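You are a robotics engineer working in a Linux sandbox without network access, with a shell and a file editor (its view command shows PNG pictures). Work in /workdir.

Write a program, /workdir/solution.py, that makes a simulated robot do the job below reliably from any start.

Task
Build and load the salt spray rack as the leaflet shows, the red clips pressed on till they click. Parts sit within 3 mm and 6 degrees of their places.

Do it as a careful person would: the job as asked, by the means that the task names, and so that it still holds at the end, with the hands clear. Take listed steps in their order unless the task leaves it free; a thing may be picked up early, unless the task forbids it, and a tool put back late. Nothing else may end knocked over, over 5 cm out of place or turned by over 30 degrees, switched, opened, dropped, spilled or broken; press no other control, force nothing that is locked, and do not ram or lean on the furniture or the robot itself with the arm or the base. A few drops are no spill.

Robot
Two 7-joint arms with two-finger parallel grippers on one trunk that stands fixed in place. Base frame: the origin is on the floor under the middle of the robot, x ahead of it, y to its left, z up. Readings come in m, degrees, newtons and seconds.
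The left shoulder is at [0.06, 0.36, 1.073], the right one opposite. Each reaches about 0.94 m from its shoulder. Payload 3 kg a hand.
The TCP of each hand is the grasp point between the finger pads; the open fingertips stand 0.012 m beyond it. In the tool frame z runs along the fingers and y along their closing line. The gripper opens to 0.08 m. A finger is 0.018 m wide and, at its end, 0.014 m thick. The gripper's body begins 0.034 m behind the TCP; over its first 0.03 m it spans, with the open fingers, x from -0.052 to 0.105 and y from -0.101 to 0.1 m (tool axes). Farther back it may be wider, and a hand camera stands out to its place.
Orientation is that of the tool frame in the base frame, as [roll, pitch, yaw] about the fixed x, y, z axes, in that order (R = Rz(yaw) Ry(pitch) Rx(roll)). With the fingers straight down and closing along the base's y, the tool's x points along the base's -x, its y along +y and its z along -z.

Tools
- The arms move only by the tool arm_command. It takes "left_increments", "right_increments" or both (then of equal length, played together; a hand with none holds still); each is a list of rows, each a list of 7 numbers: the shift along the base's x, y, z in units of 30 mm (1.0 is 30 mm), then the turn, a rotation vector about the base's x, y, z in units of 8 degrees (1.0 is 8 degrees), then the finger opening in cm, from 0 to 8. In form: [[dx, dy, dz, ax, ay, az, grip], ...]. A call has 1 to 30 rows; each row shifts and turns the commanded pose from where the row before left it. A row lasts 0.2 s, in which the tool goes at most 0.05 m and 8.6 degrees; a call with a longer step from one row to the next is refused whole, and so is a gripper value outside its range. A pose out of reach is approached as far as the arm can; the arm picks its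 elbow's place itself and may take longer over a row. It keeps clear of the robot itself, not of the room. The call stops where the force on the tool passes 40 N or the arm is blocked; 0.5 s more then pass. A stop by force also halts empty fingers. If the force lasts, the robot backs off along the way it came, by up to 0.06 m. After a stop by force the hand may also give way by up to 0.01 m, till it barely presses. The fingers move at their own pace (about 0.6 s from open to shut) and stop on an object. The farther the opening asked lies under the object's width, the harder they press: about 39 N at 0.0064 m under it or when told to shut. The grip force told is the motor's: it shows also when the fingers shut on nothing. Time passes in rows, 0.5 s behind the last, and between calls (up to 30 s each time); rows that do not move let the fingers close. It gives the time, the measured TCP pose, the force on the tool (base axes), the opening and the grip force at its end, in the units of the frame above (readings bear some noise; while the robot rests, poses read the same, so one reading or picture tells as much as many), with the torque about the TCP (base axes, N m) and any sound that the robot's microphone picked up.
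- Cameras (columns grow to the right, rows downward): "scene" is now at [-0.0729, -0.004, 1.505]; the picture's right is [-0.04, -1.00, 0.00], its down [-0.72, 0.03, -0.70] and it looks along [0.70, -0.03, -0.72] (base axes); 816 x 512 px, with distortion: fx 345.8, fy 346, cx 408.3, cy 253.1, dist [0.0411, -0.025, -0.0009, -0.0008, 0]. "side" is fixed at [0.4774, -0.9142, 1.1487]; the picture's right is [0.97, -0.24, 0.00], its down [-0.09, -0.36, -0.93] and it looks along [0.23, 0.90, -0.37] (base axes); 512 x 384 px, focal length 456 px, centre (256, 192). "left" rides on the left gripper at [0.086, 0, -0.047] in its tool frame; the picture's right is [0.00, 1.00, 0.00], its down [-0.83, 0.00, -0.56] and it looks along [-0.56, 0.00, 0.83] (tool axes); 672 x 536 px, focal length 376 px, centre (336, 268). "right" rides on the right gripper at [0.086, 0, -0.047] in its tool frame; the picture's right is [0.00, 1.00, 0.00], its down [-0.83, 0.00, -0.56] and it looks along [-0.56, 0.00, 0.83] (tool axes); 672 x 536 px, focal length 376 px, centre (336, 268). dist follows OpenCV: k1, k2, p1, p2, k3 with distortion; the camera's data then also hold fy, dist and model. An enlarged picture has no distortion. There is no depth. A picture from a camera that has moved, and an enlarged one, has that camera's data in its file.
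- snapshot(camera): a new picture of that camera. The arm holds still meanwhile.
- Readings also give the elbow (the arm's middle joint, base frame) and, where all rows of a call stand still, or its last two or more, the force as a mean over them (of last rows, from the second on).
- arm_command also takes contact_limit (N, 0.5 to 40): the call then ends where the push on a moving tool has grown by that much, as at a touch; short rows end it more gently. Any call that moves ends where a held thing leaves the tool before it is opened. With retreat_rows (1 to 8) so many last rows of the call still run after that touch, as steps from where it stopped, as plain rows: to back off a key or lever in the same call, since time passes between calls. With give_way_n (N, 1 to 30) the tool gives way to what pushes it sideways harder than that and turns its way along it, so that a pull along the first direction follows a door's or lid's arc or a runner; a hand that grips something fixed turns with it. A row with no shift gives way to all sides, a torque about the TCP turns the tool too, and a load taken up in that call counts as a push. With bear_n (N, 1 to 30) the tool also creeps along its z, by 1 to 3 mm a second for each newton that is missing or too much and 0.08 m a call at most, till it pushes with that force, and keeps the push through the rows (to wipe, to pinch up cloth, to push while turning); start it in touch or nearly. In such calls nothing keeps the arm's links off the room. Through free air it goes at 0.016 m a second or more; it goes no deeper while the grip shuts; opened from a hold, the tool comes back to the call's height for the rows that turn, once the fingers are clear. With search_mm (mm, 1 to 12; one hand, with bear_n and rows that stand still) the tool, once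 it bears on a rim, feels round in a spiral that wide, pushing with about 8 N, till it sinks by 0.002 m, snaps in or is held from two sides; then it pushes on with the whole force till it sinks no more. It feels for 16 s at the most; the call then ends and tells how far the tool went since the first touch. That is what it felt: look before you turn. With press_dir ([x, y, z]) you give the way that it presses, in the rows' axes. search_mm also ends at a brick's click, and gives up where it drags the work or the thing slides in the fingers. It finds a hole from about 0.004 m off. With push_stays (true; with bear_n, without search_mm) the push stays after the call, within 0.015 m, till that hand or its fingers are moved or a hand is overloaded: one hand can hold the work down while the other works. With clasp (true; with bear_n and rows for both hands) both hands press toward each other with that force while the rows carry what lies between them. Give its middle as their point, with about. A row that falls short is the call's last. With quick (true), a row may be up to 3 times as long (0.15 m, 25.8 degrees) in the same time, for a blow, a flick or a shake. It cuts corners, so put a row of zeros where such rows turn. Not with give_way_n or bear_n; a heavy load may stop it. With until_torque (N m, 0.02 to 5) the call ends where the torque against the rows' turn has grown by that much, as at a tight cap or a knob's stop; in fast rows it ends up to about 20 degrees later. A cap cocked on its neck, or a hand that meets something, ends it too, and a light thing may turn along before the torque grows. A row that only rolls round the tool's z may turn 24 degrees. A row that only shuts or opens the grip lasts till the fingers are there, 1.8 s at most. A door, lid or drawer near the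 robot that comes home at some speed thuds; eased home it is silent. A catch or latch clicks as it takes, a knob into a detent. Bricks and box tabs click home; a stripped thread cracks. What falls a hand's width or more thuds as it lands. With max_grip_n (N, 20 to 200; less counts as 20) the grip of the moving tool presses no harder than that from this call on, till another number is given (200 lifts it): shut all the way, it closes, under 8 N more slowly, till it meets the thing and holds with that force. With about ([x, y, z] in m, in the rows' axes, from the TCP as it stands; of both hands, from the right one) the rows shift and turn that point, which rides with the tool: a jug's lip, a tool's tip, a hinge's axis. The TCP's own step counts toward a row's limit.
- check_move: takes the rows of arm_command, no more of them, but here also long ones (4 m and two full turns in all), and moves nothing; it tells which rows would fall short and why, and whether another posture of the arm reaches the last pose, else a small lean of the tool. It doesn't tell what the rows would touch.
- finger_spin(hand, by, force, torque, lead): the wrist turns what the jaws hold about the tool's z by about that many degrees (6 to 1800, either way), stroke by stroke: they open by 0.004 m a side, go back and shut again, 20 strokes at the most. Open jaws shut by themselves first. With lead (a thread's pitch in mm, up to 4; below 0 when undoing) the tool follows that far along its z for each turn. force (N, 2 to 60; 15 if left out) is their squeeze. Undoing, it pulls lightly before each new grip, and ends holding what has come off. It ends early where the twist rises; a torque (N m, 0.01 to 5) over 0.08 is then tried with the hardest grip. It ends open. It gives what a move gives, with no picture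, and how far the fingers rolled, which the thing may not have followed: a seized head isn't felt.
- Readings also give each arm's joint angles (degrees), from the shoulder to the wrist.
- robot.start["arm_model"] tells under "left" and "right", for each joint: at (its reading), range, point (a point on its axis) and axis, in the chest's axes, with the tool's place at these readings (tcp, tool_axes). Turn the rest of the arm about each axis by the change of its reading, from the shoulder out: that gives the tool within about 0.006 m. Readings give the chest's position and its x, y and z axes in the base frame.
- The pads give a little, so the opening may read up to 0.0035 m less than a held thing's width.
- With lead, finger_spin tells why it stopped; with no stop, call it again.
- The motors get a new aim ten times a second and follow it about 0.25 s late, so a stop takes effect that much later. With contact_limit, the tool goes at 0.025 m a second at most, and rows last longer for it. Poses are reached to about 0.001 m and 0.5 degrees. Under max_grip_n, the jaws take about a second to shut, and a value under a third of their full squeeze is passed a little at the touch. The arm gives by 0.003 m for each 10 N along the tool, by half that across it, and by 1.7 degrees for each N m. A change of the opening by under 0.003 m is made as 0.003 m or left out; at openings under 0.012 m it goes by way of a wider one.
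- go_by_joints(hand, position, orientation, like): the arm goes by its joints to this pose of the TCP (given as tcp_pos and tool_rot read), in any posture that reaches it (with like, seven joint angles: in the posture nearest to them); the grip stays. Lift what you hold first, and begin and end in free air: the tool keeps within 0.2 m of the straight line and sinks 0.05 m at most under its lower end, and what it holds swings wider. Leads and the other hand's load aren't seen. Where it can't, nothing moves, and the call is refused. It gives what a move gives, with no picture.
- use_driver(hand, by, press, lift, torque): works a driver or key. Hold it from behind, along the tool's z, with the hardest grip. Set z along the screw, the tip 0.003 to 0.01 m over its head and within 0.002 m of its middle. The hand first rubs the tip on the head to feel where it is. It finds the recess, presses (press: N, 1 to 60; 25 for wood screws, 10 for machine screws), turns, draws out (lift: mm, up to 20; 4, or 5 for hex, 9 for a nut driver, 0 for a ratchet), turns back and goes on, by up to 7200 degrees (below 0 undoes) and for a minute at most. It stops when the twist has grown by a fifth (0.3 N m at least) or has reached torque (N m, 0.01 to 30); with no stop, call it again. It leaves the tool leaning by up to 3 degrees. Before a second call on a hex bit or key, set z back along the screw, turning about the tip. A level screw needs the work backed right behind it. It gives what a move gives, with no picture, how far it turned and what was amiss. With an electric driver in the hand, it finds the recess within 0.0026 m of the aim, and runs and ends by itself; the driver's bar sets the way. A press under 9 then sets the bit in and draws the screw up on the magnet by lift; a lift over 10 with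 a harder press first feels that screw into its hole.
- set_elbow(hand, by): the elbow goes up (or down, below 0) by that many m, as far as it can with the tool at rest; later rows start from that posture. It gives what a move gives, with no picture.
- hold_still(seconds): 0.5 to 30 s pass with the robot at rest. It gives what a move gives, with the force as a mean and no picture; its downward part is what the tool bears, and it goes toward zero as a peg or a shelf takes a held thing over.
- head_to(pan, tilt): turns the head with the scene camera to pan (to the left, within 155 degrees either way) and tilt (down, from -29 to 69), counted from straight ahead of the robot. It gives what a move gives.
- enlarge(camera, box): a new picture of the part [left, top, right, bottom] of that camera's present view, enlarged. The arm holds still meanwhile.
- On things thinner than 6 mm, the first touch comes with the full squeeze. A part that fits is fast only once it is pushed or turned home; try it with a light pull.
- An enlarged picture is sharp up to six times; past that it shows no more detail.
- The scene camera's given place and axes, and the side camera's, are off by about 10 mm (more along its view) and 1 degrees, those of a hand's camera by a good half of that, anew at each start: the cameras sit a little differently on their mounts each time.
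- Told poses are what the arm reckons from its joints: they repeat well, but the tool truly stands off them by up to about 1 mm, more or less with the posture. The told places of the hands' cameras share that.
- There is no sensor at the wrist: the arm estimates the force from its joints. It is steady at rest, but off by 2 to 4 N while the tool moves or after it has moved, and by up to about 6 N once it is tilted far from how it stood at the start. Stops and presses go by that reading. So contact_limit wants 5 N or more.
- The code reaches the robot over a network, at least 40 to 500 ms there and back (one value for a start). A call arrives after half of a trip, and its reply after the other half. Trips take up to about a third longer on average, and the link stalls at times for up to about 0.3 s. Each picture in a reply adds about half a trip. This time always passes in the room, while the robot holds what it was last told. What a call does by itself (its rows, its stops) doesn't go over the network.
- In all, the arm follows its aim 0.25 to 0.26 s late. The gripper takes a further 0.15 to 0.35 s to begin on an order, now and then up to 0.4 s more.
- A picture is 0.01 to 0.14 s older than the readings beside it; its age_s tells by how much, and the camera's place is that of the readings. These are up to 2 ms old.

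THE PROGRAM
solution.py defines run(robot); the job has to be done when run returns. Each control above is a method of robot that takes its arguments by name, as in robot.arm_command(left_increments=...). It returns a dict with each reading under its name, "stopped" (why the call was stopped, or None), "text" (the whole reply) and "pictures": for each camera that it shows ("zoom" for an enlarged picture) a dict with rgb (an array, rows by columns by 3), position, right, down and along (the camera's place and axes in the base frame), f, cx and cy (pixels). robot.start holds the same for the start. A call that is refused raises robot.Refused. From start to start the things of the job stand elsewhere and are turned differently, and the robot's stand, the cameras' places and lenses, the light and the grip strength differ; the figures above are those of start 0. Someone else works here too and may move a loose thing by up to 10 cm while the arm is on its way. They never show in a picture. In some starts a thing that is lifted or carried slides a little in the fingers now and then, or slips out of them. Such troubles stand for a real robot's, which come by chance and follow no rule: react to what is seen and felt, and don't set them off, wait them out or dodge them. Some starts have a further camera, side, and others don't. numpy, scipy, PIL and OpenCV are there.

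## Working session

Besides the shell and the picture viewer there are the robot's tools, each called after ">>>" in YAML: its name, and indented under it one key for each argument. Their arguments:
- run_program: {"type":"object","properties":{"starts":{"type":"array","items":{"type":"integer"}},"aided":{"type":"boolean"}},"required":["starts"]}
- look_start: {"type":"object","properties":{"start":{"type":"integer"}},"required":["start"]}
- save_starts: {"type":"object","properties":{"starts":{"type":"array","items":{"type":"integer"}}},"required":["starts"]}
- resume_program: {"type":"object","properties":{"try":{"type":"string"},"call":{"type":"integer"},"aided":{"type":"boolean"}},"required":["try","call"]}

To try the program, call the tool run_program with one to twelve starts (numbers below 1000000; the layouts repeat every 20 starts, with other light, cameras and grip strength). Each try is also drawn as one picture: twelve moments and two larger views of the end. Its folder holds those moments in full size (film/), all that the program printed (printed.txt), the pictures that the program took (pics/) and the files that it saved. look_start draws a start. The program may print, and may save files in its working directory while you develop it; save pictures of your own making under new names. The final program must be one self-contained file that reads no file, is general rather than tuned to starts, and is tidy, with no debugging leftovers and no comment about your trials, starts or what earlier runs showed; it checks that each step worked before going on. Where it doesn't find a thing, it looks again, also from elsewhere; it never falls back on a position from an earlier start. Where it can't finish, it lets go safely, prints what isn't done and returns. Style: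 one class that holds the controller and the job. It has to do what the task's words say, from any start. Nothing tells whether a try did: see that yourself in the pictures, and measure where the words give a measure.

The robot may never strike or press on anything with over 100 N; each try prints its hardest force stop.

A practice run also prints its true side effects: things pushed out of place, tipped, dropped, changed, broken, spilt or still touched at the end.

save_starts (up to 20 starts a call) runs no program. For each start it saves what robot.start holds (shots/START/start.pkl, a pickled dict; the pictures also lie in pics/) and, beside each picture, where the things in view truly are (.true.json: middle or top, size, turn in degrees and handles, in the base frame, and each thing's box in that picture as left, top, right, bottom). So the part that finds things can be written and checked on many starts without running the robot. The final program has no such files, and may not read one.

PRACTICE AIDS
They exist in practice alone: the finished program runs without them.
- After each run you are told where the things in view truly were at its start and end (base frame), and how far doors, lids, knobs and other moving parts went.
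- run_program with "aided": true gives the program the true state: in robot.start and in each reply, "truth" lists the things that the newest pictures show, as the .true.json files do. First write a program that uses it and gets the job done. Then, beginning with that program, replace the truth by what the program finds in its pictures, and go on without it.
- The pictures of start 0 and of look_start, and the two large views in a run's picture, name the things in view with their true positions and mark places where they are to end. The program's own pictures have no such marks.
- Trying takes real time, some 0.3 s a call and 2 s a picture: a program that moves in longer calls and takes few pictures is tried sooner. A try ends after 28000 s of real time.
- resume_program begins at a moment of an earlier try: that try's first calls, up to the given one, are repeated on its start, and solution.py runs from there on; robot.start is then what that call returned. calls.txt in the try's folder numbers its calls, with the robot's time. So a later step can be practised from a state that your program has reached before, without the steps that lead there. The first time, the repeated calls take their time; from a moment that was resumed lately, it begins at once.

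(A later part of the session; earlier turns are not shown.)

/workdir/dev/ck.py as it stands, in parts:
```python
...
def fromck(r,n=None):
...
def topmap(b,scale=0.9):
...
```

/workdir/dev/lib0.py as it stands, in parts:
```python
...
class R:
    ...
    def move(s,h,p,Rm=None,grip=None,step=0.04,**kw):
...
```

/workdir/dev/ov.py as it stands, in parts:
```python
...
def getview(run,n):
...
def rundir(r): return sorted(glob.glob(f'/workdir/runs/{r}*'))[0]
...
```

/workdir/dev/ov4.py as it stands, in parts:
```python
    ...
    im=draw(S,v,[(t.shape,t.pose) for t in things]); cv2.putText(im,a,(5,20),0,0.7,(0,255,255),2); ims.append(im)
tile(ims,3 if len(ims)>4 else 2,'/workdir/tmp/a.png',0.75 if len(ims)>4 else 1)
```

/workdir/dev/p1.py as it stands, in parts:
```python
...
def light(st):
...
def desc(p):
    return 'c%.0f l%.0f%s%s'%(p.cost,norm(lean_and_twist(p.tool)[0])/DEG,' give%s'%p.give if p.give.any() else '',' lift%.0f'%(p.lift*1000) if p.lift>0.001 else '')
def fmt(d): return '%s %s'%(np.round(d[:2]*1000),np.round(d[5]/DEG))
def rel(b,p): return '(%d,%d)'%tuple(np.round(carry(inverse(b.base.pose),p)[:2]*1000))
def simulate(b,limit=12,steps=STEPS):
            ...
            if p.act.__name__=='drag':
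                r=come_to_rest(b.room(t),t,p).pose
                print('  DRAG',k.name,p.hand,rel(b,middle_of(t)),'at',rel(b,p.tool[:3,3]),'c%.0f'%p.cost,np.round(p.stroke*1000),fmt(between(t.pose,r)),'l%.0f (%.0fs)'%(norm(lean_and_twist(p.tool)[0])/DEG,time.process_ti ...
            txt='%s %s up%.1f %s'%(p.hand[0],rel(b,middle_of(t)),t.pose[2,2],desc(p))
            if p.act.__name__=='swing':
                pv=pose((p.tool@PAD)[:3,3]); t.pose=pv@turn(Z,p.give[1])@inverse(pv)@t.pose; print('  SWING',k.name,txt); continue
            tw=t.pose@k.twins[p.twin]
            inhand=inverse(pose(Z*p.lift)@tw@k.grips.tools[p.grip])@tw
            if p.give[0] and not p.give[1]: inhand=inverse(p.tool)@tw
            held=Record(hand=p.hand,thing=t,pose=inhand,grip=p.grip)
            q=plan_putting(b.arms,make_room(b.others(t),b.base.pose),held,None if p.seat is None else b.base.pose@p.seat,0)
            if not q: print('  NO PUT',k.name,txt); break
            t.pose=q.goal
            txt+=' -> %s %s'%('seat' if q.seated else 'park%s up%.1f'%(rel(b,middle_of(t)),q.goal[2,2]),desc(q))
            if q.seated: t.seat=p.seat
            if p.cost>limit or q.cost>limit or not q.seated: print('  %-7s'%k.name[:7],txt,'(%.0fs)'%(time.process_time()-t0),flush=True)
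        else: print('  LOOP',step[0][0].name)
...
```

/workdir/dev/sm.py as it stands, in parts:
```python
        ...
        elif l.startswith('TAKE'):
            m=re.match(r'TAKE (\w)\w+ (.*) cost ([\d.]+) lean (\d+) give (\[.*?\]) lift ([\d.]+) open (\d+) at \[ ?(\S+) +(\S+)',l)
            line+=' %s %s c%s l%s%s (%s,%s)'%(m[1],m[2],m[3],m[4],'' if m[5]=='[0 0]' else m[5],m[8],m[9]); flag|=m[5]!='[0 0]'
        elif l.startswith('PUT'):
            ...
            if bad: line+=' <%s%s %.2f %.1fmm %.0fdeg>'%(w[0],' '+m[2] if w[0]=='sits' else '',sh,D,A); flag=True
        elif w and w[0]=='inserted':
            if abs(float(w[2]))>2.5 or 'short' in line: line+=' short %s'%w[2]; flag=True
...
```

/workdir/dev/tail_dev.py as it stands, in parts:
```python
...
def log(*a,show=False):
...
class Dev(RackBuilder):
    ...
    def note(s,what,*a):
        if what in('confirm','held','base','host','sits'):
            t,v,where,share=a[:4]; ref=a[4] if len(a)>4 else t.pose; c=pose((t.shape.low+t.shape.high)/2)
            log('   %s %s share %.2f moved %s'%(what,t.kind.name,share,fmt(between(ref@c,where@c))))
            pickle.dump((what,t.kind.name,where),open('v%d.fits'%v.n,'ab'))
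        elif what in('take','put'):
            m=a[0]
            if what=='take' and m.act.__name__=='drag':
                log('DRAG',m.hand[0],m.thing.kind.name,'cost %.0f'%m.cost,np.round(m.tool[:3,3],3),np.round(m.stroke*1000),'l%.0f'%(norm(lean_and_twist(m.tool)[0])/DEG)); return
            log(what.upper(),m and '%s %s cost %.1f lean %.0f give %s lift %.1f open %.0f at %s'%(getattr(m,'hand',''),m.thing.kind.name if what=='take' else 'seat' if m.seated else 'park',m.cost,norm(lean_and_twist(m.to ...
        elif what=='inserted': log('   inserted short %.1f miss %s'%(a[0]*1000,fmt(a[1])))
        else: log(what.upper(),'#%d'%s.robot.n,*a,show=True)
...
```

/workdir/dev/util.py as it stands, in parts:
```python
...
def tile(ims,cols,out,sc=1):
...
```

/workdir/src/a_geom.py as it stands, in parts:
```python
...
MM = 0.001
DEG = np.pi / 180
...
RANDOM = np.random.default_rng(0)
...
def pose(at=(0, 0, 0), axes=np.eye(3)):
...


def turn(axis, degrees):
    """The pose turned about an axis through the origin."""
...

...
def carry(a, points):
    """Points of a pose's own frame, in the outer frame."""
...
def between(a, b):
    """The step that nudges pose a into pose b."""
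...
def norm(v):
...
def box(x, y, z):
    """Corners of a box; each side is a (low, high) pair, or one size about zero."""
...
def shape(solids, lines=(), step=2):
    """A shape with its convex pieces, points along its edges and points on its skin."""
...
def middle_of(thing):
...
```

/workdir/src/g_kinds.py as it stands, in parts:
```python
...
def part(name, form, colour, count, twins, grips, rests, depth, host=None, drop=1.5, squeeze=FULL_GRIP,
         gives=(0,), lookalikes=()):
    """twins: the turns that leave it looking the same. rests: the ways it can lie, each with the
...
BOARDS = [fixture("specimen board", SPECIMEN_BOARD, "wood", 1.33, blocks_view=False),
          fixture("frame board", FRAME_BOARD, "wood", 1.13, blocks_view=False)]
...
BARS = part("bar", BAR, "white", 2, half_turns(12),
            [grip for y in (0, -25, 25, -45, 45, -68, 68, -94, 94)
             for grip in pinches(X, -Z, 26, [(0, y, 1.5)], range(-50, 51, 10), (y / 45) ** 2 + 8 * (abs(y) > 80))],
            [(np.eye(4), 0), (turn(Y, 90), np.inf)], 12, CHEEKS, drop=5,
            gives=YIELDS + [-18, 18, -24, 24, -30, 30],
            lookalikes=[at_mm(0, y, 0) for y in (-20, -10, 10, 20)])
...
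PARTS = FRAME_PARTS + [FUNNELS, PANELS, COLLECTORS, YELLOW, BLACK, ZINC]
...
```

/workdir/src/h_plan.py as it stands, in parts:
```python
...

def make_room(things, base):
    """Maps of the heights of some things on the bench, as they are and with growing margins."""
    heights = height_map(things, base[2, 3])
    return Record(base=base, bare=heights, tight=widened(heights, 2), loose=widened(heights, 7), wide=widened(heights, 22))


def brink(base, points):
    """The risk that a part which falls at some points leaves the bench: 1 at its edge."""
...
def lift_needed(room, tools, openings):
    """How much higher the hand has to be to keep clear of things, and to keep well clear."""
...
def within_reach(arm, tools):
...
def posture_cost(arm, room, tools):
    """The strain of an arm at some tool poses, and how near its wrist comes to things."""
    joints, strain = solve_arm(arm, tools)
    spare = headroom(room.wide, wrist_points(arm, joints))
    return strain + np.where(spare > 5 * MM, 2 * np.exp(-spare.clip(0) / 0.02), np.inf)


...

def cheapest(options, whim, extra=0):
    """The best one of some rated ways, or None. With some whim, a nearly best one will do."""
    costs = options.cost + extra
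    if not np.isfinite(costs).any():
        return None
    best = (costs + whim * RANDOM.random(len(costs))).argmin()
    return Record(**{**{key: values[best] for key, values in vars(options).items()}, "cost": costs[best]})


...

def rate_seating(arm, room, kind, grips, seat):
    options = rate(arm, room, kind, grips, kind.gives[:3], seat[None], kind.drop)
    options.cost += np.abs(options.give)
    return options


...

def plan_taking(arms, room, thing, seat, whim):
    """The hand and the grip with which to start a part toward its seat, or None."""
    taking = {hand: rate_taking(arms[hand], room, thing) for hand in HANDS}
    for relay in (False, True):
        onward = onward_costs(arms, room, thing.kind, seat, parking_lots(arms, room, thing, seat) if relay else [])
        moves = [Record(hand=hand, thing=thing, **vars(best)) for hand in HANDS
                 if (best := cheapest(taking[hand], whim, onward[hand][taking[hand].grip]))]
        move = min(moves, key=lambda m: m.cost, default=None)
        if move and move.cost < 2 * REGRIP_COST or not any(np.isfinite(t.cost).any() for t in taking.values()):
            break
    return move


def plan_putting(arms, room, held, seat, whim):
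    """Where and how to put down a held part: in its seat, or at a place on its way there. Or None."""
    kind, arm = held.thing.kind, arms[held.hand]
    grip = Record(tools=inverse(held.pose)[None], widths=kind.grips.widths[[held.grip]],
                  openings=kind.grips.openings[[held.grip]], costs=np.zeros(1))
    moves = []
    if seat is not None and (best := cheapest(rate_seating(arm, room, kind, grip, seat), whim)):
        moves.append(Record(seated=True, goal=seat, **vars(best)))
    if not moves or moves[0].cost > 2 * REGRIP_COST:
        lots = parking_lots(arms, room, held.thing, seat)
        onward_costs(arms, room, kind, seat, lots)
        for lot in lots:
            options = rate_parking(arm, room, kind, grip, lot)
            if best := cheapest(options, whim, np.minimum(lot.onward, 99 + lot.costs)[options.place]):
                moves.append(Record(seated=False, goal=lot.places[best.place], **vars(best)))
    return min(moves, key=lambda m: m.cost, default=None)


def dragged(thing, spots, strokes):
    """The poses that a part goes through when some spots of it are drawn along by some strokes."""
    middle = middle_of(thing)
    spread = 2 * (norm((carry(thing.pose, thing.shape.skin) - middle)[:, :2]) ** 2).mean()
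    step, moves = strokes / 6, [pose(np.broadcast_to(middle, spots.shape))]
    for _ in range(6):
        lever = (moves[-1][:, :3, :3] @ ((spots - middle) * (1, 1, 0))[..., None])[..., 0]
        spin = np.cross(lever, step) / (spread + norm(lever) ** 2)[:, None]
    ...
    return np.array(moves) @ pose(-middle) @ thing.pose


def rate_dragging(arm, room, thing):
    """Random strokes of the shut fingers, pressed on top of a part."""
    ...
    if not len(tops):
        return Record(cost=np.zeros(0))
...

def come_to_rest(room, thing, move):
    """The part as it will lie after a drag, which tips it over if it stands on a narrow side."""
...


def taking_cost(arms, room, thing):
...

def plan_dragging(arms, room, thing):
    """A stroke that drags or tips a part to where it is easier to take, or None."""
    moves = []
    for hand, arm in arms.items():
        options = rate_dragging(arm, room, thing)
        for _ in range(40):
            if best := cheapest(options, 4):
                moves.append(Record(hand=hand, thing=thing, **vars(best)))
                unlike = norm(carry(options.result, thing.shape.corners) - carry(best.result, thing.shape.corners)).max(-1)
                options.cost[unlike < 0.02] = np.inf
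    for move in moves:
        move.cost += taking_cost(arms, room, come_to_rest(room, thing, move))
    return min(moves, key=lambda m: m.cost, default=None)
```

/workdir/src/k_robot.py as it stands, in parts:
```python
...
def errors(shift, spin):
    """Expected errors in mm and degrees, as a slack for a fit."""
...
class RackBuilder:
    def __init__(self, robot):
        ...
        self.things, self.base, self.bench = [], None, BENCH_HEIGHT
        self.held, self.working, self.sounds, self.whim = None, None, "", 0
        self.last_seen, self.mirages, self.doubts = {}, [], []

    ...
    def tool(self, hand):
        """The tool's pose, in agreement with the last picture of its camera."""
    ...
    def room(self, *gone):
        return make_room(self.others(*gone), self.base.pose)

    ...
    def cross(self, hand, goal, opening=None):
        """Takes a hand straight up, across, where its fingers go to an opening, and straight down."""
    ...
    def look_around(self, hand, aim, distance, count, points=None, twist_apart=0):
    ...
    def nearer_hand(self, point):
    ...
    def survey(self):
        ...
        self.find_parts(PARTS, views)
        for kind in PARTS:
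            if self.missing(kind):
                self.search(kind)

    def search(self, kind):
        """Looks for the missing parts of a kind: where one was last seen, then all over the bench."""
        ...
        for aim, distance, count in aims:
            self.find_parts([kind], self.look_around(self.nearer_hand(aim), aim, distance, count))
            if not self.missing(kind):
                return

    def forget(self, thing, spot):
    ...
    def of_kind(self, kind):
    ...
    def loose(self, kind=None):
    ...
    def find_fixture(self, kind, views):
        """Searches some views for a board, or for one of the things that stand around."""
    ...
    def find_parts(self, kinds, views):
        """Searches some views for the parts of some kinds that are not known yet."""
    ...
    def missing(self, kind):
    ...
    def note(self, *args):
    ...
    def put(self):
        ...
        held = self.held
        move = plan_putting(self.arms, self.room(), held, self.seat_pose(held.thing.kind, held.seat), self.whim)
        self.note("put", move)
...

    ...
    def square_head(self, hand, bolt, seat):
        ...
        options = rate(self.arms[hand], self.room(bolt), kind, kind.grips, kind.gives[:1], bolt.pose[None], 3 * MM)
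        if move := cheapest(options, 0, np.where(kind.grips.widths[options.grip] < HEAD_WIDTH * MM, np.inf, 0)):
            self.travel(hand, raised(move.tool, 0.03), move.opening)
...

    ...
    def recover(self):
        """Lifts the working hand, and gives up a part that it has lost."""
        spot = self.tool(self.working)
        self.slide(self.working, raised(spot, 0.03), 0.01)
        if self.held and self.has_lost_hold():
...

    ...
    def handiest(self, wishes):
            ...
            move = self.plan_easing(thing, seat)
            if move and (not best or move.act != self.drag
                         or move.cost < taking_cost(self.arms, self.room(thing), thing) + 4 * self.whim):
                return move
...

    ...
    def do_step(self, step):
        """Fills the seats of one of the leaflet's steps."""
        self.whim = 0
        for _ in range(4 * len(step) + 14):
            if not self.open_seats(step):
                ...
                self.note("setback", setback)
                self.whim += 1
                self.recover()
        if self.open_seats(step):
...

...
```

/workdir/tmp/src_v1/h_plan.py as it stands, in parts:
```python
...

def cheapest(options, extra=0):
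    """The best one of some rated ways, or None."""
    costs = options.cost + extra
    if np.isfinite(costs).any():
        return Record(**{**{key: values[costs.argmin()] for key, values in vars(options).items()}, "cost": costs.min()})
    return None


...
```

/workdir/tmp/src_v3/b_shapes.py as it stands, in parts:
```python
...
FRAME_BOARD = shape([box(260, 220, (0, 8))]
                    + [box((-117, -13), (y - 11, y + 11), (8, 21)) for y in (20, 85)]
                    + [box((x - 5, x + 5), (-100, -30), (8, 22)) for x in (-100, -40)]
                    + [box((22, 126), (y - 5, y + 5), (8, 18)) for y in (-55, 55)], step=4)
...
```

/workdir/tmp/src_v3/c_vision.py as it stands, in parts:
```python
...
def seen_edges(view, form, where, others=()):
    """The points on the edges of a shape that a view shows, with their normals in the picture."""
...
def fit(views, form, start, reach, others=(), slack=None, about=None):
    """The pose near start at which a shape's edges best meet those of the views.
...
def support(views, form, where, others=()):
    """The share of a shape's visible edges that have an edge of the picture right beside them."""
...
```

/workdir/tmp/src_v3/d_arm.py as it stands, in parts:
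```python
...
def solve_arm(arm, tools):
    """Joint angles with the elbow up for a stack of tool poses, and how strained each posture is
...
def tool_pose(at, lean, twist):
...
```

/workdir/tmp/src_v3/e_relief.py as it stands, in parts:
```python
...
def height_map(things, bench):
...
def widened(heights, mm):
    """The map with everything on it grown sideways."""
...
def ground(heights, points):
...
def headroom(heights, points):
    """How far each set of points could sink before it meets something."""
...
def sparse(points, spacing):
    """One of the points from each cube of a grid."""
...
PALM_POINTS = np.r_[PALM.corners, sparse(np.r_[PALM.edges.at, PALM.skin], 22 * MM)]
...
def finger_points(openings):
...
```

```bash
cd /workdir && python - <<'E'
import re
def sub(f,a,b,cnt=1):
    s=open(f).read(); assert s.count(a)>=1,(f,a); s=s.replace(a,b) if cnt==0 else s.replace(a,b,cnt); open(f,'w').write(s)
G='src/g_kinds.py';H='src/h_plan.py';K='src/k_robot.py';A='src/a_geom.py'
sub(H,'''def make_room(things, base):
    """Maps of the heights of some things on the bench, as they are and with growing margins."""
    heights = height_map(things, base[2, 3])
    return Record(base=base, bare=heights, tight=widened(heights, 2), loose=widened(heights, 7), wide=widened(heights, 22))
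''','''def make_room(things, base, snags=()):
    """Maps of the heights of some things on the bench, as they are and with growing margins.
    snags: the tool poses at which moves have failed."""
    heights = height_map(things, base[2, 3])
    return Record(base=base, snags=snags, bare=heights,
                  tight=widened(heights, 2), loose=widened(heights, 7), wide=widened(heights, 22))
''')
sub(H,'''    """The strain of an arm at some tool poses, and how near its wrist comes to things."""
    joints, strain = solve_arm(arm, tools)
''','''    """The strain of an arm at some tool poses, how near its wrist comes to things, and how like
    they are to those that have failed."""
    joints, strain = solve_arm(arm, tools)
    for snag in room.snags:
        closing, fingers = (norm(np.cross(tools[:, :3, k], snag[:3, k])) for k in (1, 2))
        apart = norm(tools[:, :2, 3] - snag[:2, 3])
        strain += 9 * np.exp(-(apart / 0.02) ** 2 - (closing / 0.4) ** 2 - (fingers / 0.5) ** 2)
''')
sub(H,'''def cheapest(options, whim, extra=0):
    """The best one of some rated ways, or None. With some whim, a nearly best one will do."""
    costs = options.cost + extra
    if not np.isfinite(costs).any():
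        return None
    best = (costs + whim * RANDOM.random(len(costs))).argmin()
''','''def cheapest(options, extra=0):
    """The best one of some rated ways, or None."""
    costs = options.cost + extra
    if not np.isfinite(costs).any():
        return None
    best = costs.argmin()
''')
sub(H,"cheapest(options, 4)","cheapest(options, RANDOM.uniform(-2, 2, len(options.cost)))")
sub(H,"cheapest(taking[hand], whim, ","cheapest(taking[hand], ")
sub(H,"seat), whim))","seat)))")
sub(H,"cheapest(options, whim, ","cheapest(options, ")
sub(H,", seat, whim):",", seat):",0)
sub(K,"self.held, self.working, self.sounds, self.whim = None, None, \"\", 0","self.held, self.working, self.sounds = None, None, \"\"")
sub(K,"self.last_seen, self.mirages, self.doubts = {}, [], []","self.last_seen, self.mirages, self.snags, self.doubts = {}, [], [], []")
sub(K,"make_room(self.others(*gone), self.base.pose)","make_room(self.others(*gone), self.base.pose, self.snags)")
sub(K,", self.whim)",")",0)
sub(K,"cheapest(options, 0, ","cheapest(options, ")
sub(K,'''            if move and (not best or move.act != self.drag
                         or move.cost < taking_cost(self.arms, self.room(thing), thing) + 4 * self.whim):''','''            if move and (not best or move.act != self.drag or move.cost < taking_cost(self.arms, self.room(thing), thing)):''')
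sub(K,"        self.whim = 0\n","        self.snags = []\n")
sub(K,"                self.whim += 1\n","")
sub(K,'''        """Lifts the working hand, and gives up a part that it has lost."""
        spot = self.tool(self.working)
''','''        """Notes where the working hand has failed, lifts it, and gives up a part that it has lost."""
        spot = self.tool(self.working)
        self.snags.append(spot)
''')
sub(K,'''            self.find_parts([kind], self.look_around(self.nearer_hand(aim), aim, distance, count))
            if not self.missing(kind):
                return
''','''            views = self.look_around(self.nearer_hand(aim), aim, distance, count)
            self.recheck(views)
            self.find_parts([k for k in PARTS if k is kind or k.name in self.last_seen], views)
            if not self.missing(kind):
                return

    def recheck(self, views):
        """Checks the boards and the loose parts that some views show, as they may have been pushed."""
        for thing in [t for kind in BOARDS for t in self.of_kind(kind)] + self.loose():
            others = self.others(thing)
            if sum(len(seen_edges(view, thing.shape, thing.pose, others).at) for view in views) < 130:
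                continue
            where, share = fit(views, thing.shape, thing.pose, 3 * MM, others, errors((2, 2, 0.2), (0.1, 0.1, 0.7)))
            self.note("recheck", thing, views[0], where, share)
            if not thing.kind.fixture:
                if share < 0.42:
                    self.forget(thing, middle_of(thing))
            elif share > 0.6:
                thing.pose = where
            else:
                self.find_board(thing)

    def find_board(self, board):
        views = self.look_around(self.nearer_hand(middle_of(board)), middle_of(board), 0.38, 3)
        self.things = self.others(board)
        self.find_fixture(board.kind, views)
        if self.missing(board.kind):
            self.things.append(board)
''')
sub(K,'''        for kind in PARTS:
            if kind.name in self.last_seen or any(kind is k for k, _ in seats) and self.missing(kind) and not self.loose(kind):
                self.search(kind)
''','''        for kind in PARTS * 2:
            lacking = any(kind is k for k, _ in seats) and not self.loose(kind)
            if self.missing(kind) and (lacking or kind.name in self.last_seen):
                self.search(kind)
''')
sub('dev/tail_dev.py',"if what in('confirm','held','base','host','sits'):","if what=='recheck':\n            if a[3]<0.6 or a[0].kind.fixture: log('   recheck %s share %.2f moved %s'%(a[0].kind.name,a[3],fmt(between(a[0].pose,a[2]))))\n        elif what in('confirm','held','base','host','sits'):")
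sub('dev/p1.py',"p.give.any()","p.give")
sub('dev/p1.py',"if p.give[0] and not p.give[1]:","if p.give:")
sub('dev/p1.py',"b.base.pose@p.seat,0)","b.base.pose@p.seat)")
sub('dev/sm.py',r"give (\[.*?\])",r"give (\S+)",0)
sub('dev/sm.py',"'' if m[5]=='[0 0]' else m[5]","'' if m[5]=='0' else ' g'+m[5]")
sub('dev/sm.py',"; flag|=m[5]!='[0 0]'","")
sub('dev/sm.py',"        elif w and w[0]=='inserted':","        elif w and w[0]=='recheck':\n            if float(l.split('share')[1].split()[0])<0.6: line+=' <%s>'%l.split('moved')[0].strip(); flag=True\n        elif w and w[0]=='inserted':")
E
grep -n whim src/*; cd dev; export OMP_NUM_THREADS=1; python -c "import os;print(os.cpu_count(), len(os.sched_getaffinity(0)))"; (for s in "1 2 3 4" "6 8 9 11" "12 13 14" "16 18 5 19"; do NOCLIP=1 timeout 560 python p1.py $s > ../tmp/p_${s%% *}.txt 2>&1 & done; wait); cat ../tmp/p_{1,6,12,16}.txt | cut -c1-150
```

```text
2 2
start 1
  DRAG bar left (137,331) at (108,394) c15 [-27.  63.   0.] [-26.  64.] 1.0 l44 (5s)
  bar     l (112,394) up1.0 c26 l13 give8 lift4 -> park(-165,-20) up1.0 c16 l13 (2s)
  funnel  r (115,-247) up0.4 c18 l19 lift4 -> park(-15,-200) up0.4 c12 l13 (4s)
start 2
  bar     l (78,275) up1.0 c22 l13 give8 -> park(-135,20) up1.0 c20 l13 lift4 (3s)
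  yellow  l (-119,-122) up0.1 c20 l28 lift1 -> seat c12 l60 lift33 (5s)
start 3
  funnel  r (83,-227) up1.0 c11 l0 -> park(-45,-420) up1.0 c11 l0 (11s)
  black b r (122,-280) up0.1 c32 l4 -> park(-135,-80) up0.1 c24 l4 (6s)
  black b r (-135,-80) up0.1 c13 l46 -> seat c7 l40 lift29 (3s)
start 4
start 6
start 8
  yellow  r (-84,-142) up-0.1 c18 l35 lift5 -> park(-45,-420) up0.1 c8 l19 (5s)
  yellow  r (-45,-420) up0.1 c16 l36 -> seat c9 l50 lift29 (3s)
start 9
  bar     l (92,292) up-0.9 c45 l46 give-8 -> seat c9 l51 lift2 (1s)
start 11
  DRAG bar left (118,323) at (112,346) c25 [-16.  13.   0.] [-13.  14.] 3.0 l23 (9s)
  bar     l (104,337) up1.0 c15 l31 give-8 lift3 -> seat c3 l31 (2s)
  zinc bo r (-104,-401) up0.1 c31 l4 -> park(-135,-100) up0.1 c25 l4 (7s)
  zinc bo l (-135,-100) up0.1 c14 l36 -> seat c8 l50 lift29 (5s)
  DRAG yellow bolt right (-51,-143) at (-55,-146) c7 [-27.   2.   0.] [-30.   3.] -26.0 l1 (8s)
  yellow  r (-69,-139) up0.1 c29 l16 -> park(-75,-420) up0.1 c22 l16 (5s)
  yellow  r (-75,-420) up0.1 c13 l46 -> seat c7 l40 lift29 (3s)
start 12
  zinc bo l (-205,-238) up0.1 c15 l36 -> seat c9 l50 lift29 (2s)
start 13
  DRAG bar left (162,216) at (167,284) c4 [-51.  46.   0.] [-33.  49.] 14.0 l21 (4s)
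  DRAG black bolt right (45,-409) at (41,-415) c3 [-45. -43.   0.] [-56. -46.] 37.0 l12 (4s)
  black b r (5,-449) up0.1 c17 l37 lift1 -> seat c8 l50 lift29 (3s)
start 14
  DRAG bar left (145,277) at (131,268) c64 [-52. 116.   0.] [-45. 112.] -18.0 l36 (2s)
  zinc bo r (25,-324) up1.0 c17 l0 -> park(-135,0) up1.0 c17 l0 (4s)
  DRAG funnel right (102,-303) at (98,-283) c9 [  -1. -119.    0.] [  35. -101.] 52.0 l38 (3s)
start 16
  collect r (-38,-123) up0.5 c11 l24 lift2 -> park(-75,-460) up1.0 c8 l40 (4s)
  DRAG bar left (114,301) at (122,354) c21 [-11.  89.   0.] [-6. 90.] 3.0 l38 (6s)
  bar     l (105,390) up1.0 c33 l16 give12 lift5 -> park(-75,140) up1.0 c20 l16 lift1 (3s)
start 18
  yellow  r (-24,-132) up0.2 c12 l8 -> park(-75,-440) up0.1 c8 l16 (5s)
  DRAG bar left (108,239) at (115,319) c61 [-40.  93.   0.] [-20.  93.] 11.0 l34 (3s)
  bar     l (85,333) up1.0 c20 l11 give4 -> park(-150,20) up1.0 c14 l11 lift1 (2s)
  yellow  r (-75,-440) up0.1 c13 l46 -> seat c7 l40 lift29 (3s)
start 5
  collect r (-11,-121) up0.6 c8 l33 -> park(-45,-420) up1.0 c7 l20 (4s)
start 19
  bar     l (85,299) up0.9 c14 l7 give18 -> seat c0 l18 (1s)
```

```bash
cd /workdir/dev && export OMP_NUM_THREADS=1; cat > t5.py <<'E'
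from ck import *
ims=[]
for st in map(int,sys.argv[1:]):
    b=light(st); im=topmap(b,1.0)[:, :760]
    c=b.base.pose[:2,3]; 
    for r in (0.80,0.85,0.89):
        cv2.circle(im,(int(680-(0.36-c[1])*1000),int(300-(0.06-c[0])*1000)),int(r*1000),(255,255,255),1)
    cv2.putText(im,str(st),(5,20),0,0.7,(0,255,255),2); ims.append(im)
tile(ims,3,'/workdir/tmp/a.png',0.62)
E
python t5.py 1 2 9 11 13 14 16 18 3
```

```text
/workdir/dev/ck.py:27: RuntimeWarning: invalid value encountered in sqrt
  im=cv2.applyColorMap(np.clip(np.sqrt(H/0.1)*255,0,255).astype(np.uint8),cv2.COLORMAP_TURBO)[c[0]-260:c[0]+300,max(0,c[1]-680):c[1]+680][::-1,::-1]
/workdir/dev/ck.py:27: RuntimeWarning: invalid value encountered in cast
  im=cv2.applyColorMap(np.clip(np.sqrt(H/0.1)*255,0,255).astype(np.uint8),cv2.COLORMAP_TURBO)[c[0]-260:c[0]+300,max(0,c[1]-680):c[1]+680][::-1,::-1]
```

View /workdir/tmp/a.png

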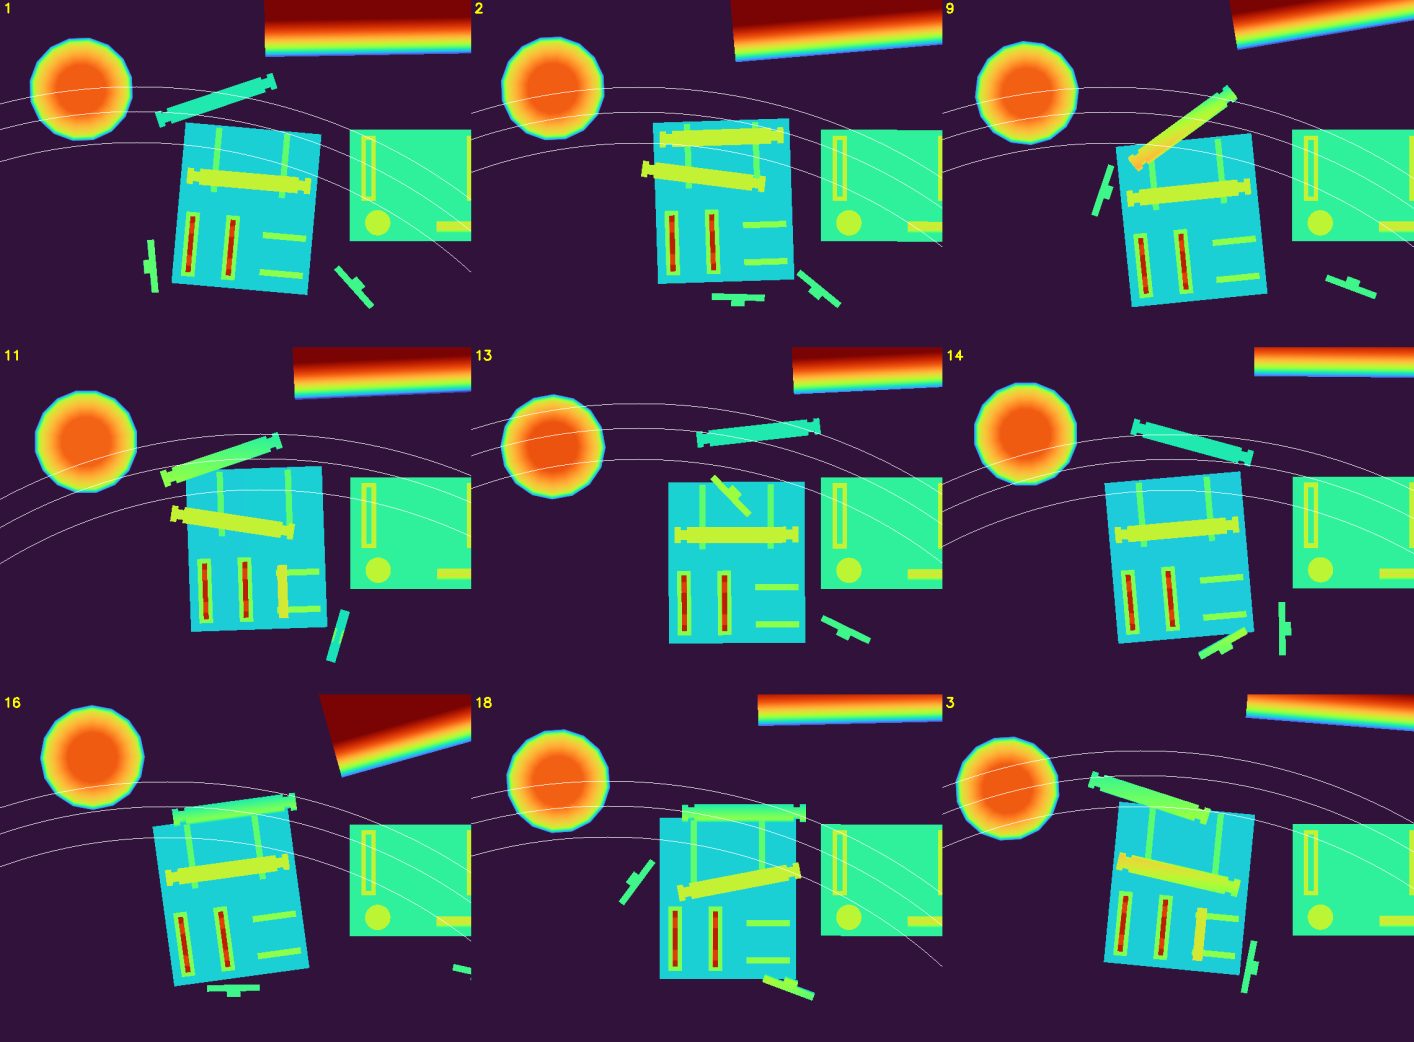

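```bash
cd /workdir/dev && export OMP_NUM_THREADS=1; cat > t6.py <<'E'
from ck import *
for r,ck,g in (('019_start76',98,(100,102,104)),('019_start76',110,(112,114,116)),('019_start78',126,(128,130,132)),('019_start61',116,(118,120,122))):
    b=fromck(r,ck); views=[getview(rundir(r),n)[0] for n in g]
    old=b.of_kind(BOARDS[1])[0]; b.things=b.others(old); t0=time.time(); b.find_fixture(BOARDS[1],views); new=b.of_kind(BOARDS[1])
    print(r,new and fmt(between(old.pose,new[0].pose)),new and support(views,FRAME_BOARD,new[0].pose),time.time()-t0)
    b.find_parts([BARS],views)
    for t in b.loose(BARS):
        print('  bar',np.round(middle_of(t),3),round(np.degrees(np.arctan2(t.pose[1,1],t.pose[0,1]))%180),np.round(t.pose[2,:3],2), taking_cost(b.arms,b.room(t),t))
E
python t6.py
```

```text
019_start76 [-9. 23.] 5.0 0.7508067407672999 0.5290212631225586
  bar [0.892 0.33  0.745] 104 [-0.  0.  1.] 70.0
019_start76 [-29.  24.] 11.0 0.6629590766002096 0.4596989154815674
  bar [0.838 0.422 0.747] 109 [ 0.01 -0.   -1.  ] 8.250091736206999
019_start78 [-2.  1.] 0.0 0.7920513849859494 0.4528999328613281
  bar [0.905 0.263 0.745] 103 [ 0. -0.  1.] 11.197577912017335
019_start61 [-4. -0.] 1.0 0.7400047881254489 0.45115017890930176
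  bar [0.883 0.319 0.746] 117 [-0. -0. -1.] 6.8525705136371995
```

```bash
cd /workdir && python - <<'E'
H='src/h_plan.py'
s=open(H).read(); a=s.index('def rate_dragging('); b=s.index('def come_to_rest(')
s=s[:a]+'''def shoving_cost(room, swept, lengths):
    """How badly a part would shove other things, or rub them along, on each of some drags."""
    deep = [(ground(-widened(-room.bare, depth), swept) > swept[..., 2] + 2 * MM).any(-1) for depth in (2, 7, 13, 21)]
    rubs = (ground(room.bare, swept) > room.base[2, 3] + 2 * MM).any(-1)
    return lengths * (150 * deep[0].mean(0) + 100 * rubs.mean(0)) + np.dot((1, 3, 6, 30), np.any(deep, 1))


def rate_dragging(arm, room, thing):
    """Random strokes of the shut fingers, pressed on top of a part."""
    count, skin, own = 12000, carry(thing.pose, thing.shape.skin), height_map([thing], 0)
    tops = skin[(skin[:, 2] > ground(own, skin) - MM) & (skin[:, 2] < 3 * MM - ground(widened(-own, 3), skin))]
    if not len(tops):
        return Record(cost=np.zeros(0))
    spots = tops[RANDOM.integers(len(tops), size=count)]
    heading, lean = turn(Z, RANDOM.uniform(0, 360, (2, count)))[..., :3, 0]
    tools = tool_pose(np.zeros(3), lean * RANDOM.uniform(0, 55 * DEG, (count, 1)), RANDOM.uniform(-np.pi, np.pi, count))
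    tips = carry(tools, box(18, 29, (12, 12)) * MM)
    tools[:, :3, 3] = spots - tips[np.arange(count), tips[..., 2].argmin(1)]
    strokes = heading * RANDOM.uniform(0.02, 0.16, (count, 1))
    paths = pose(np.linspace(0, strokes, 7)) @ tools
    good = np.flatnonzero(within_reach(arm, paths).all(0))[:4000]
    good = good[headroom(own, carry(tools[good], np.r_[finger_points(0), PALM_POINTS])) > -1.5 * MM]
    sinking = pose(-Z * np.clip(spots[:, 2:] - room.base[2, 3] - 13 * MM, 0, 14 * MM))
    for tools in (paths[0], *(sinking @ paths[2:])):
        good = good[lift_needed(room, tools[good], 0)[0] <= 0]
    if not len(good):
        return Record(cost=np.zeros(0))
    strokes, poses = strokes[good], dragged(thing, spots[good], strokes[good])
    swept = carry(poses, sparse(thing.shape.edges.at, 8 * MM))
    unturned = swept[0] + np.linspace(0, strokes, 7)[:, :, None]
    nearest = norm((swept[-1] - arm.points[0])[..., :2]).min(-1)
    cost = sum(shoving_cost(room, points[1:], norm(strokes)) for points in (swept, unturned)) \\
        + 12 * brink(room.base, swept[-1]).max(-1) + 20 * norm(strokes) + 200 * np.maximum(0, nearest - 0.77) \\
        + sum(posture_cost(arm, room, paths[i, good]) for i in (0, -1)) / 3
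    return Record(cost=cost, tool=paths[0, good], stroke=strokes, result=poses[-1])


'''+s[b:]
s=s.replace("spread = 2 * (norm","spread = 1.5 * (norm")
open(H,'w').write(s)
E
cd dev; export OMP_NUM_THREADS=1; sed -i 's/^    b=light(st); print(.start.,st); simulate(b,steps=.*/    b=light(st); print("start",st); simulate(b,steps=[STEPS[int(i)] for i in os.environ.get("ST","013456")])/' p1.py; (for s in "14 14 16 16 1" "18 18 11 13 9"; do ST=01 timeout 560 python p1.py $s > ../tmp/p_${s%% *}.txt 2>&1 & done; wait); cat ../tmp/p_{14,18}.txt | cut -c1-150
```

```text
start 14
  DRAG bar left (145,277) at (144,249) c83 [-18. -38.   0.] [-18. -38.] -2.0 l36 (3s)
  DRAG bar left (128,239) at (119,248) c59 [-25.  11.   0.] [-25.  11.] -1.0 l36 (3s)
  bar     l (103,251) up1.0 c43 l8 give8 lift4 -> park(-60,480) up1.0 c10 l8 (3s)
start 14
  DRAG bar left (145,277) at (141,199) c86 [-12. -33.   0.] [ -9. -33.] -2.0 l35 (3s)
  DRAG bar left (136,244) at (125,196) c82 [-15. -25.   0.] [-15. -26.] -1.0 l27 (2s)
  DRAG bar left (122,218) at (95,152) c37 [-27.  -8.   0.] [-18. -10.] -9.0 l46 (4s)
start 16
  collect r (-38,-123) up0.5 c11 l24 lift2 -> park(-75,-460) up1.0 c8 l40 (3s)
  DRAG bar left (114,301) at (110,343) c45 [-5. 77.  0.] [-6. 77.] -3.0 l23 (7s)
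  bar     l (106,378) up1.0 c35 l12 give12 lift5 -> park(-75,140) up1.0 c20 l12 lift1 (3s)
start 16
  collect r (-38,-123) up0.5 c11 l24 lift2 -> park(-75,-460) up1.0 c8 l40 (4s)
  DRAG bar left (114,301) at (102,404) c59 [-24.  66.   0.] [-12.  67.] 6.0 l32 (7s)
  bar     l (100,368) up1.0 c51 l13 give8 lift2 -> park(-75,140) up1.0 c20 l13 lift1 (10s)
start 1
  bar     l (137,331) up1.0 c52 l21 give-8 lift4 -> park(-180,-40) up1.0 c19 l21 (7s)
start 18
  yellow  r (-24,-132) up0.2 c12 l8 -> park(-75,-440) up0.1 c8 l16 (5s)
  DRAG bar left (108,239) at (106,327) c90 [15. 15.  0.] [ 8. 16.] -5.0 l39 (4s)
  DRAG bar left (114,255) at (119,322) c107 [ -6. -29.   0.] [ -3. -29.] 3.0 l26 (4s)
  DRAG bar left (111,226) at (108,235) c94 [18. 38.  0.] [18. 38.] -1.0 l46 (3s)
  DRAG bar left (129,264) at (122,354) c90 [ 1. 80.  0.] [-0. 80.] -1.0 l35 (2s)
  DRAG bar left (129,344) at (125,349) c86 [ -8. -28.   0.] [ -7. -28.] 3.0 l33 (3s)
  DRAG bar left (122,316) at (127,383) c79 [-35.  10.   0.] [-19.  12.] 12.0 l35 (4s)
  bar     l (103,328) up1.0 c24 l20 give-4 lift4 -> park(-150,20) up1.0 c14 l20 (2s)
start 18
  yellow  r (-24,-132) up0.2 c12 l8 -> park(-75,-440) up0.1 c8 l16 (4s)
  DRAG bar left (108,239) at (106,236) c90 [31.  6.  0.] [32.  7.] 4.0 l47 (3s)
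  DRAG bar left (137,246) at (136,308) c88 [-13. -22.   0.] [ -6. -22.] 5.0 l45 (1s)
  DRAG bar left (131,224) at (122,254) c86 [ 5. 28.  0.] [ 3. 27.] -3.0 l42 (2s)
  DRAG bar left (134,251) at (118,302) c83 [-13.  79.   0.] [-14.  79.] -0.0 l42 (2s)
  DRAG bar left (120,330) at (114,412) c40 [-19.  -7.   0.] [-10.  -5.] 8.0 l16 (7s)
  bar     l (110,325) up1.0 c26 l20 give-4 lift4 -> park(-150,20) up1.0 c14 l20 (3s)
start 11
  DRAG bar left (118,323) at (110,372) c22 [-20.   6.   0.] [-13.   8.] 6.0 l28 (8s)
  bar     l (105,331) up1.0 c13 l20 give4 lift5 -> seat c2 l20 (2s)
start 13
  DRAG bar left (162,216) at (162,275) c3 [-45.   2.   0.] [-29.   7.] 16.0 l23 (6s)
start 9
  bar     l (92,292) up-0.9 c45 l46 give-8 -> seat c9 l51 lift2 (1s)
```

```bash
cd /workdir && python - <<'E'
H='src/h_plan.py'
s=open(H).read(); a=s.index('def plan_dragging(')
s=s[:a]+'''def plan_dragging(arms, room, thing):
    """A stroke that drags or tips a part to where it is easier to take, or None."""
    best = None
    for hand, arm in arms.items():
        options = rate_dragging(arm, room, thing)
        for _ in range(400):
            move = cheapest(options)
            if not move or best and move.cost > best.cost:
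                break
            ends = carry(options.result, thing.shape.corners)
            options.cost[norm(ends - carry(move.result, thing.shape.corners)).max(-1) < 0.012] = np.inf
            move.cost += taking_cost(arms, room, come_to_rest(room, thing, move))
            if not best or move.cost < best.cost:
                best = Record(hand=hand, thing=thing, **vars(move))
    return best
'''
open(H,'w').write(s)
E
cd dev; export OMP_NUM_THREADS=1; (for s in "14 14 16 16 1" "18 18 11 13 9"; do ST=01 timeout 560 python p1.py $s > ../tmp/p_${s%% *}.txt 2>&1 & done; wait); cat ../tmp/p_{14,18}.txt | cut -c1-150
```

```text
start 14
  DRAG bar left (145,277) at (144,249) c84 [-18. -38.   0.] [-18. -38.] -2.0 l36 (2s)
  DRAG bar left (128,239) at (116,179) c46 [-34.  -9.   0.] [-20. -14.] -11.0 l48 (2s)
  bar     l (107,225) up1.0 c16 l8 give8 lift4 -> seat c3 l8 (1s)
start 14
  DRAG bar left (145,277) at (137,194) c85 [-7. 48.  0.] [ 2. 46.] -7.0 l30 (1s)
  DRAG bar left (147,323) at (112,255) c85 [10. 19.  0.] [ 9. 19.] 1.0 l39 (1s)
  DRAG bar left (156,342) at (129,302) c83 [-8. 20.  0.] [-3. 18.] -5.0 l50 (1s)
  DRAG bar left (153,360) at (132,280) c34 [ 0. 24.  0.] [ 4. 22.] -3.0 l24 (1s)
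  bar     l (157,381) up1.0 c17 l31 give8 lift4 -> seat c2 l31 (1s)
start 16
  collect r (-38,-123) up0.5 c11 l24 lift2 -> park(-75,-460) up1.0 c8 l40 (3s)
  DRAG bar left (114,301) at (116,226) c42 [-8. 80.  0.] [-5. 80.] -1.0 l41 (5s)
  bar     l (107,381) up1.0 c35 l12 give12 lift5 -> park(-75,140) up1.0 c20 l12 lift1 (3s)
start 16
  collect r (-38,-123) up0.5 c11 l24 lift2 -> park(-75,-460) up1.0 c8 l40 (4s)
  DRAG bar left (114,301) at (123,304) c44 [-2. 56.  0.] [ 1. 56.] 2.0 l25 (3s)
  bar     l (113,357) up1.0 c54 l16 give12 lift5 -> park(-180,60) up1.0 c20 l16 lift1 (5s)
start 1
  DRAG bar left (137,331) at (131,355) c18 [-23.  57.   0.] [-24.  57.] -2.0 l28 (2s)
  bar     l (114,387) up1.0 c27 l13 give8 lift4 -> park(-165,-20) up1.0 c16 l13 (2s)
start 18
  yellow  r (-24,-132) up0.2 c12 l8 -> park(-75,-440) up0.1 c8 l16 (5s)
  DRAG bar left (108,239) at (112,320) c67 [-19.  61.   0.] [-11.  62.] 4.0 l22 (2s)
  bar     l (94,301) up1.0 c45 l8 give-8 lift2 -> park(-150,40) up1.0 c20 l8 lift1 (6s)
start 18
  yellow  r (-24,-132) up0.2 c12 l8 -> park(-75,-440) up0.1 c8 l16 (5s)
  DRAG bar left (108,239) at (122,305) c68 [-19.  71.   0.] [-6. 71.] 8.0 l29 (2s)
  bar     l (99,310) up1.0 c45 l8 give8 lift3 -> park(-135,-20) up1.0 c15 l8 (6s)
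start 11
  DRAG bar left (118,323) at (98,390) c26 [-20.  20.   0.] [-16.  22.] 4.0 l31 (4s)
start 13
  DRAG bar left (162,216) at (156,254) c4 [-48.  44.   0.] [-40.  47.] 10.0 l30 (2s)
start 9
  bar     l (92,292) up-0.9 c45 l46 give-8 -> seat c9 l51 lift2 (1s)
```

```bash
cd /workdir/dev && export OMP_NUM_THREADS=1; cat > t7.py <<'E'
from ck import *
for st in (14,18,16):
    b=light(st); t=max(b.loose(BARS),key=lambda t:t.pose[0,3]); b.things=[x for x in b.things if x is t or x.kind.fixture]
    t0=time.time(); o=rate_dragging(b.arms['left'],b.room(t),t); print(st,len(o.cost),np.isfinite(o.cost).sum(),np.round(np.percentile(o.cost[np.isfinite(o.cost)],(1,10,25,50,75))),'%.1f'%(time.time()-t0))
    R=[]
    for i in np.argsort(o.cost)[:250]:
        if np.isfinite(o.cost[i]):
            m=Record(result=o.result[i],stroke=o.stroke[i]); c=taking_cost(b.arms,b.room(t),come_to_rest(b.room(t),t,m)); R.append((round(o.cost[i]+c),round(c),np.round(o.stroke[i,:2]*1000).tolist(),rel(b,o.tool[i][:3,3])))
    for r in sorted(R)[:6]: print('  ',r)
E
python t7.py
```

```text
14 129 25 [ 15.  19.  22.  42. 117.] 0.3
   (53, 11, [-43.0, -41.0], '(126,191)')
   (84, 70, [-18.0, -38.0], '(144,249)')
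   (87, 70, [-9.0, -31.0], '(125,183)')
   (89, 70, [-6.0, -67.0], '(155,269)')
   (89, 70, [-5.0, 56.0], '(152,343)')
   (91, 70, [-28.0, -38.0], '(145,283)')
18 114 47 [19. 23. 30. 43. 95.] 0.3
   (69, 17, [-16.0, 71.0], '(112,225)')
   (78, 19, [-21.0, 59.0], '(121,237)')
   (79, 11, [-11.0, 113.0], '(116,336)')
   (88, 70, [15.0, 26.0], '(119,252)')
   (90, 70, [11.0, 28.0], '(102,228)')
   (90, 70, [12.0, 35.0], '(119,295)')
16 216 100 [ 15.  18.  22.  41. 118.] 0.4
   (40, 13, [-9.0, 78.0], '(121,292)')
   (56, 10, [-16.0, 122.0], '(116,307)')
   (63, 10, [-22.0, 148.0], '(120,319)')
   (65, 9, [-30.0, 84.0], '(114,378)')
   (70, 11, [-22.0, 136.0], '(116,375)')
   (70, 19, [-27.0, 74.0], '(116,362)')
```

```bash
cd /workdir && python - <<'E'
H='src/h_plan.py'
s=open(H).read(); a=s.index('def rate_dragging('); b=s.index('def come_to_rest(')
s=s[:a]+'''def level_steps(count, least, most):
    """Random horizontal vectors with lengths in a range."""
    return turn(Z, RANDOM.uniform(0, 360, count))[:, :3, 0] * RANDOM.uniform(least, most, (count, 1))


def presses(arm, room, thing):
    """Random spots on top of a part, and poses in which the shut fingers can press on them."""
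    count, skin, own = 12000, carry(thing.pose, thing.shape.skin), height_map([thing], 0)
    tops = skin[(skin[:, 2] > ground(own, skin) - MM) & (skin[:, 2] < 3 * MM - ground(widened(-own, 3), skin))]
    spots = RANDOM.choice(tops if len(tops) else skin[[skin[:, 2].argmax()]], count)
    tools = tool_pose(np.zeros(3), level_steps(count, 0, 55 * DEG), RANDOM.uniform(-np.pi, np.pi, count))
    tips = carry(tools, box(18, 29, (12, 12)) * MM)
    tools[:, :3, 3] = spots - tips[np.arange(count), tips[..., 2].argmin(1)]
    good = np.flatnonzero(within_reach(arm, tools))[:3000]
    good = good[headroom(own, carry(tools[good], np.r_[finger_points(0), PALM_POINTS])) > -1.5 * MM]
    good = good[lift_needed(room, tools[good], 0)[0] <= 0]
    good = good[np.isfinite(posture_cost(arm, room, tools[good]))] if len(good) else good
    return spots[good], tools[good]


def rate_dragging(arm, room, thing):
    """Random strokes of the shut fingers, pressed on top of a part."""
    spots, tools = presses(arm, room, thing)
    if not len(spots):
        return Record(cost=np.zeros(0))
    some, strokes = RANDOM.integers(len(spots), size=4000), level_steps(4000, 0.02, 0.16)
    spots, tools, shifts = spots[some], tools[some], np.linspace(0, strokes, 7)
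    sinking = Z * np.clip(spots[:, 2:] - room.base[2, 3] - 13 * MM, 0, 14 * MM)
    blocked = np.any([lift_needed(room, pose(shift - sinking) @ tools, 0)[0] > 0 for shift in shifts[2:]], 0)
    poses = dragged(thing, spots, strokes)
    swept = carry(poses, sparse(thing.shape.edges.at, 8 * MM))
    nearest = norm((swept[-1] - arm.points[0])[..., :2]).min(-1)
    cost = sum(shoving_cost(room, points[1:], norm(strokes)) for points in (swept, swept[0] + shifts[:, :, None])) \\
        + 12 * brink(room.base, swept[-1]).max(-1) + 20 * norm(strokes) + 200 * np.maximum(0, nearest - 0.77) \\
        + sum(posture_cost(arm, room, pose(shift) @ tools) for shift in shifts[[0, -1]]) / 3
    return Record(cost=np.where(blocked, np.inf, cost), tool=tools, stroke=strokes, result=poses[-1])


'''+s[b:]
open(H,'w').write(s)
E
cd dev; export OMP_NUM_THREADS=1; (for s in "14 14 16 16 1" "18 18 11 13 9"; do ST=01 timeout 560 python p1.py $s > ../tmp/p_${s%% *}.txt 2>&1 & done; wait); cat ../tmp/p_{14,18}.txt | cut -c1-150
```

```text
start 14
  DRAG bar left (145,277) at (130,202) c62 [-41. -28.   0.] [-26. -33.] -11.0 l41 (13s)
  bar     l (119,244) up1.0 c45 l8 give8 lift4 -> park(-60,480) up1.0 c10 l8 (3s)
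start 14
  DRAG bar left (145,277) at (135,196) c56 [-39. -22.   0.] [-24. -26.] -11.0 l31 (14s)
  bar     l (121,251) up1.0 c42 l13 give8 lift3 -> park(-60,480) up1.0 c11 l13 (2s)
start 16
  collect r (-38,-123) up0.5 c11 l24 lift2 -> park(-75,-460) up1.0 c8 l40 (3s)
  DRAG bar left (114,301) at (120,249) c43 [ 7. 67.  0.] [ 5. 66.] 7.0 l35 (14s)
  bar     l (116,367) up1.0 c54 l12 give12 lift5 -> park(-75,140) up1.0 c20 l12 lift1 (14s)
start 16
  collect r (-38,-123) up0.5 c11 l24 lift2 -> park(-75,-460) up1.0 c8 l40 (4s)
  DRAG bar left (114,301) at (125,236) c39 [ -6. 106.   0.] [-10. 105.] 5.0 l30 (14s)
  bar     l (102,405) up1.0 c31 l16 give12 lift5 -> seat c10 l19 give4 (2s)
start 1
  DRAG bar left (137,331) at (118,403) c17 [-23.  52.   0.] [-21.  53.] 1.0 l29 (8s)
  bar     l (116,383) up1.0 c27 l13 give8 lift4 -> park(-165,-20) up1.0 c16 l13 (3s)
start 18
  yellow  r (-24,-132) up0.2 c12 l8 -> park(-75,-440) up0.1 c8 l16 (5s)
  DRAG bar left (108,239) at (113,231) c52 [17. 81.  0.] [16. 80.] 9.0 l37 (10s)
  bar     l (121,319) up1.0 c52 l23 give-12 lift5 -> park(-135,20) up1.0 c16 l23 lift1 (11s)
start 18
  yellow  r (-24,-132) up0.2 c12 l8 -> park(-75,-440) up0.1 c8 l16 (5s)
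  DRAG bar left (108,239) at (116,232) c51 [15. 77.  0.] [14. 76.] 8.0 l34 (8s)
  bar     l (119,315) up1.0 c52 l23 give-12 lift5 -> park(-135,20) up1.0 c16 l23 lift1 (10s)
start 11
  DRAG bar left (118,323) at (127,357) c25 [-9. 19.  0.] [-7. 18.] 2.0 l25 (10s)
  bar     l (110,341) up1.0 c16 l21 give-8 lift3 -> seat c2 l21 (2s)
start 13
  DRAG bar left (162,216) at (146,283) c3 [-47.  24.   0.] [-26.  29.] 15.0 l24 (7s)
start 9
  bar     l (92,292) up-0.9 c45 l46 give-8 -> seat c9 l51 lift2 (1s)
```

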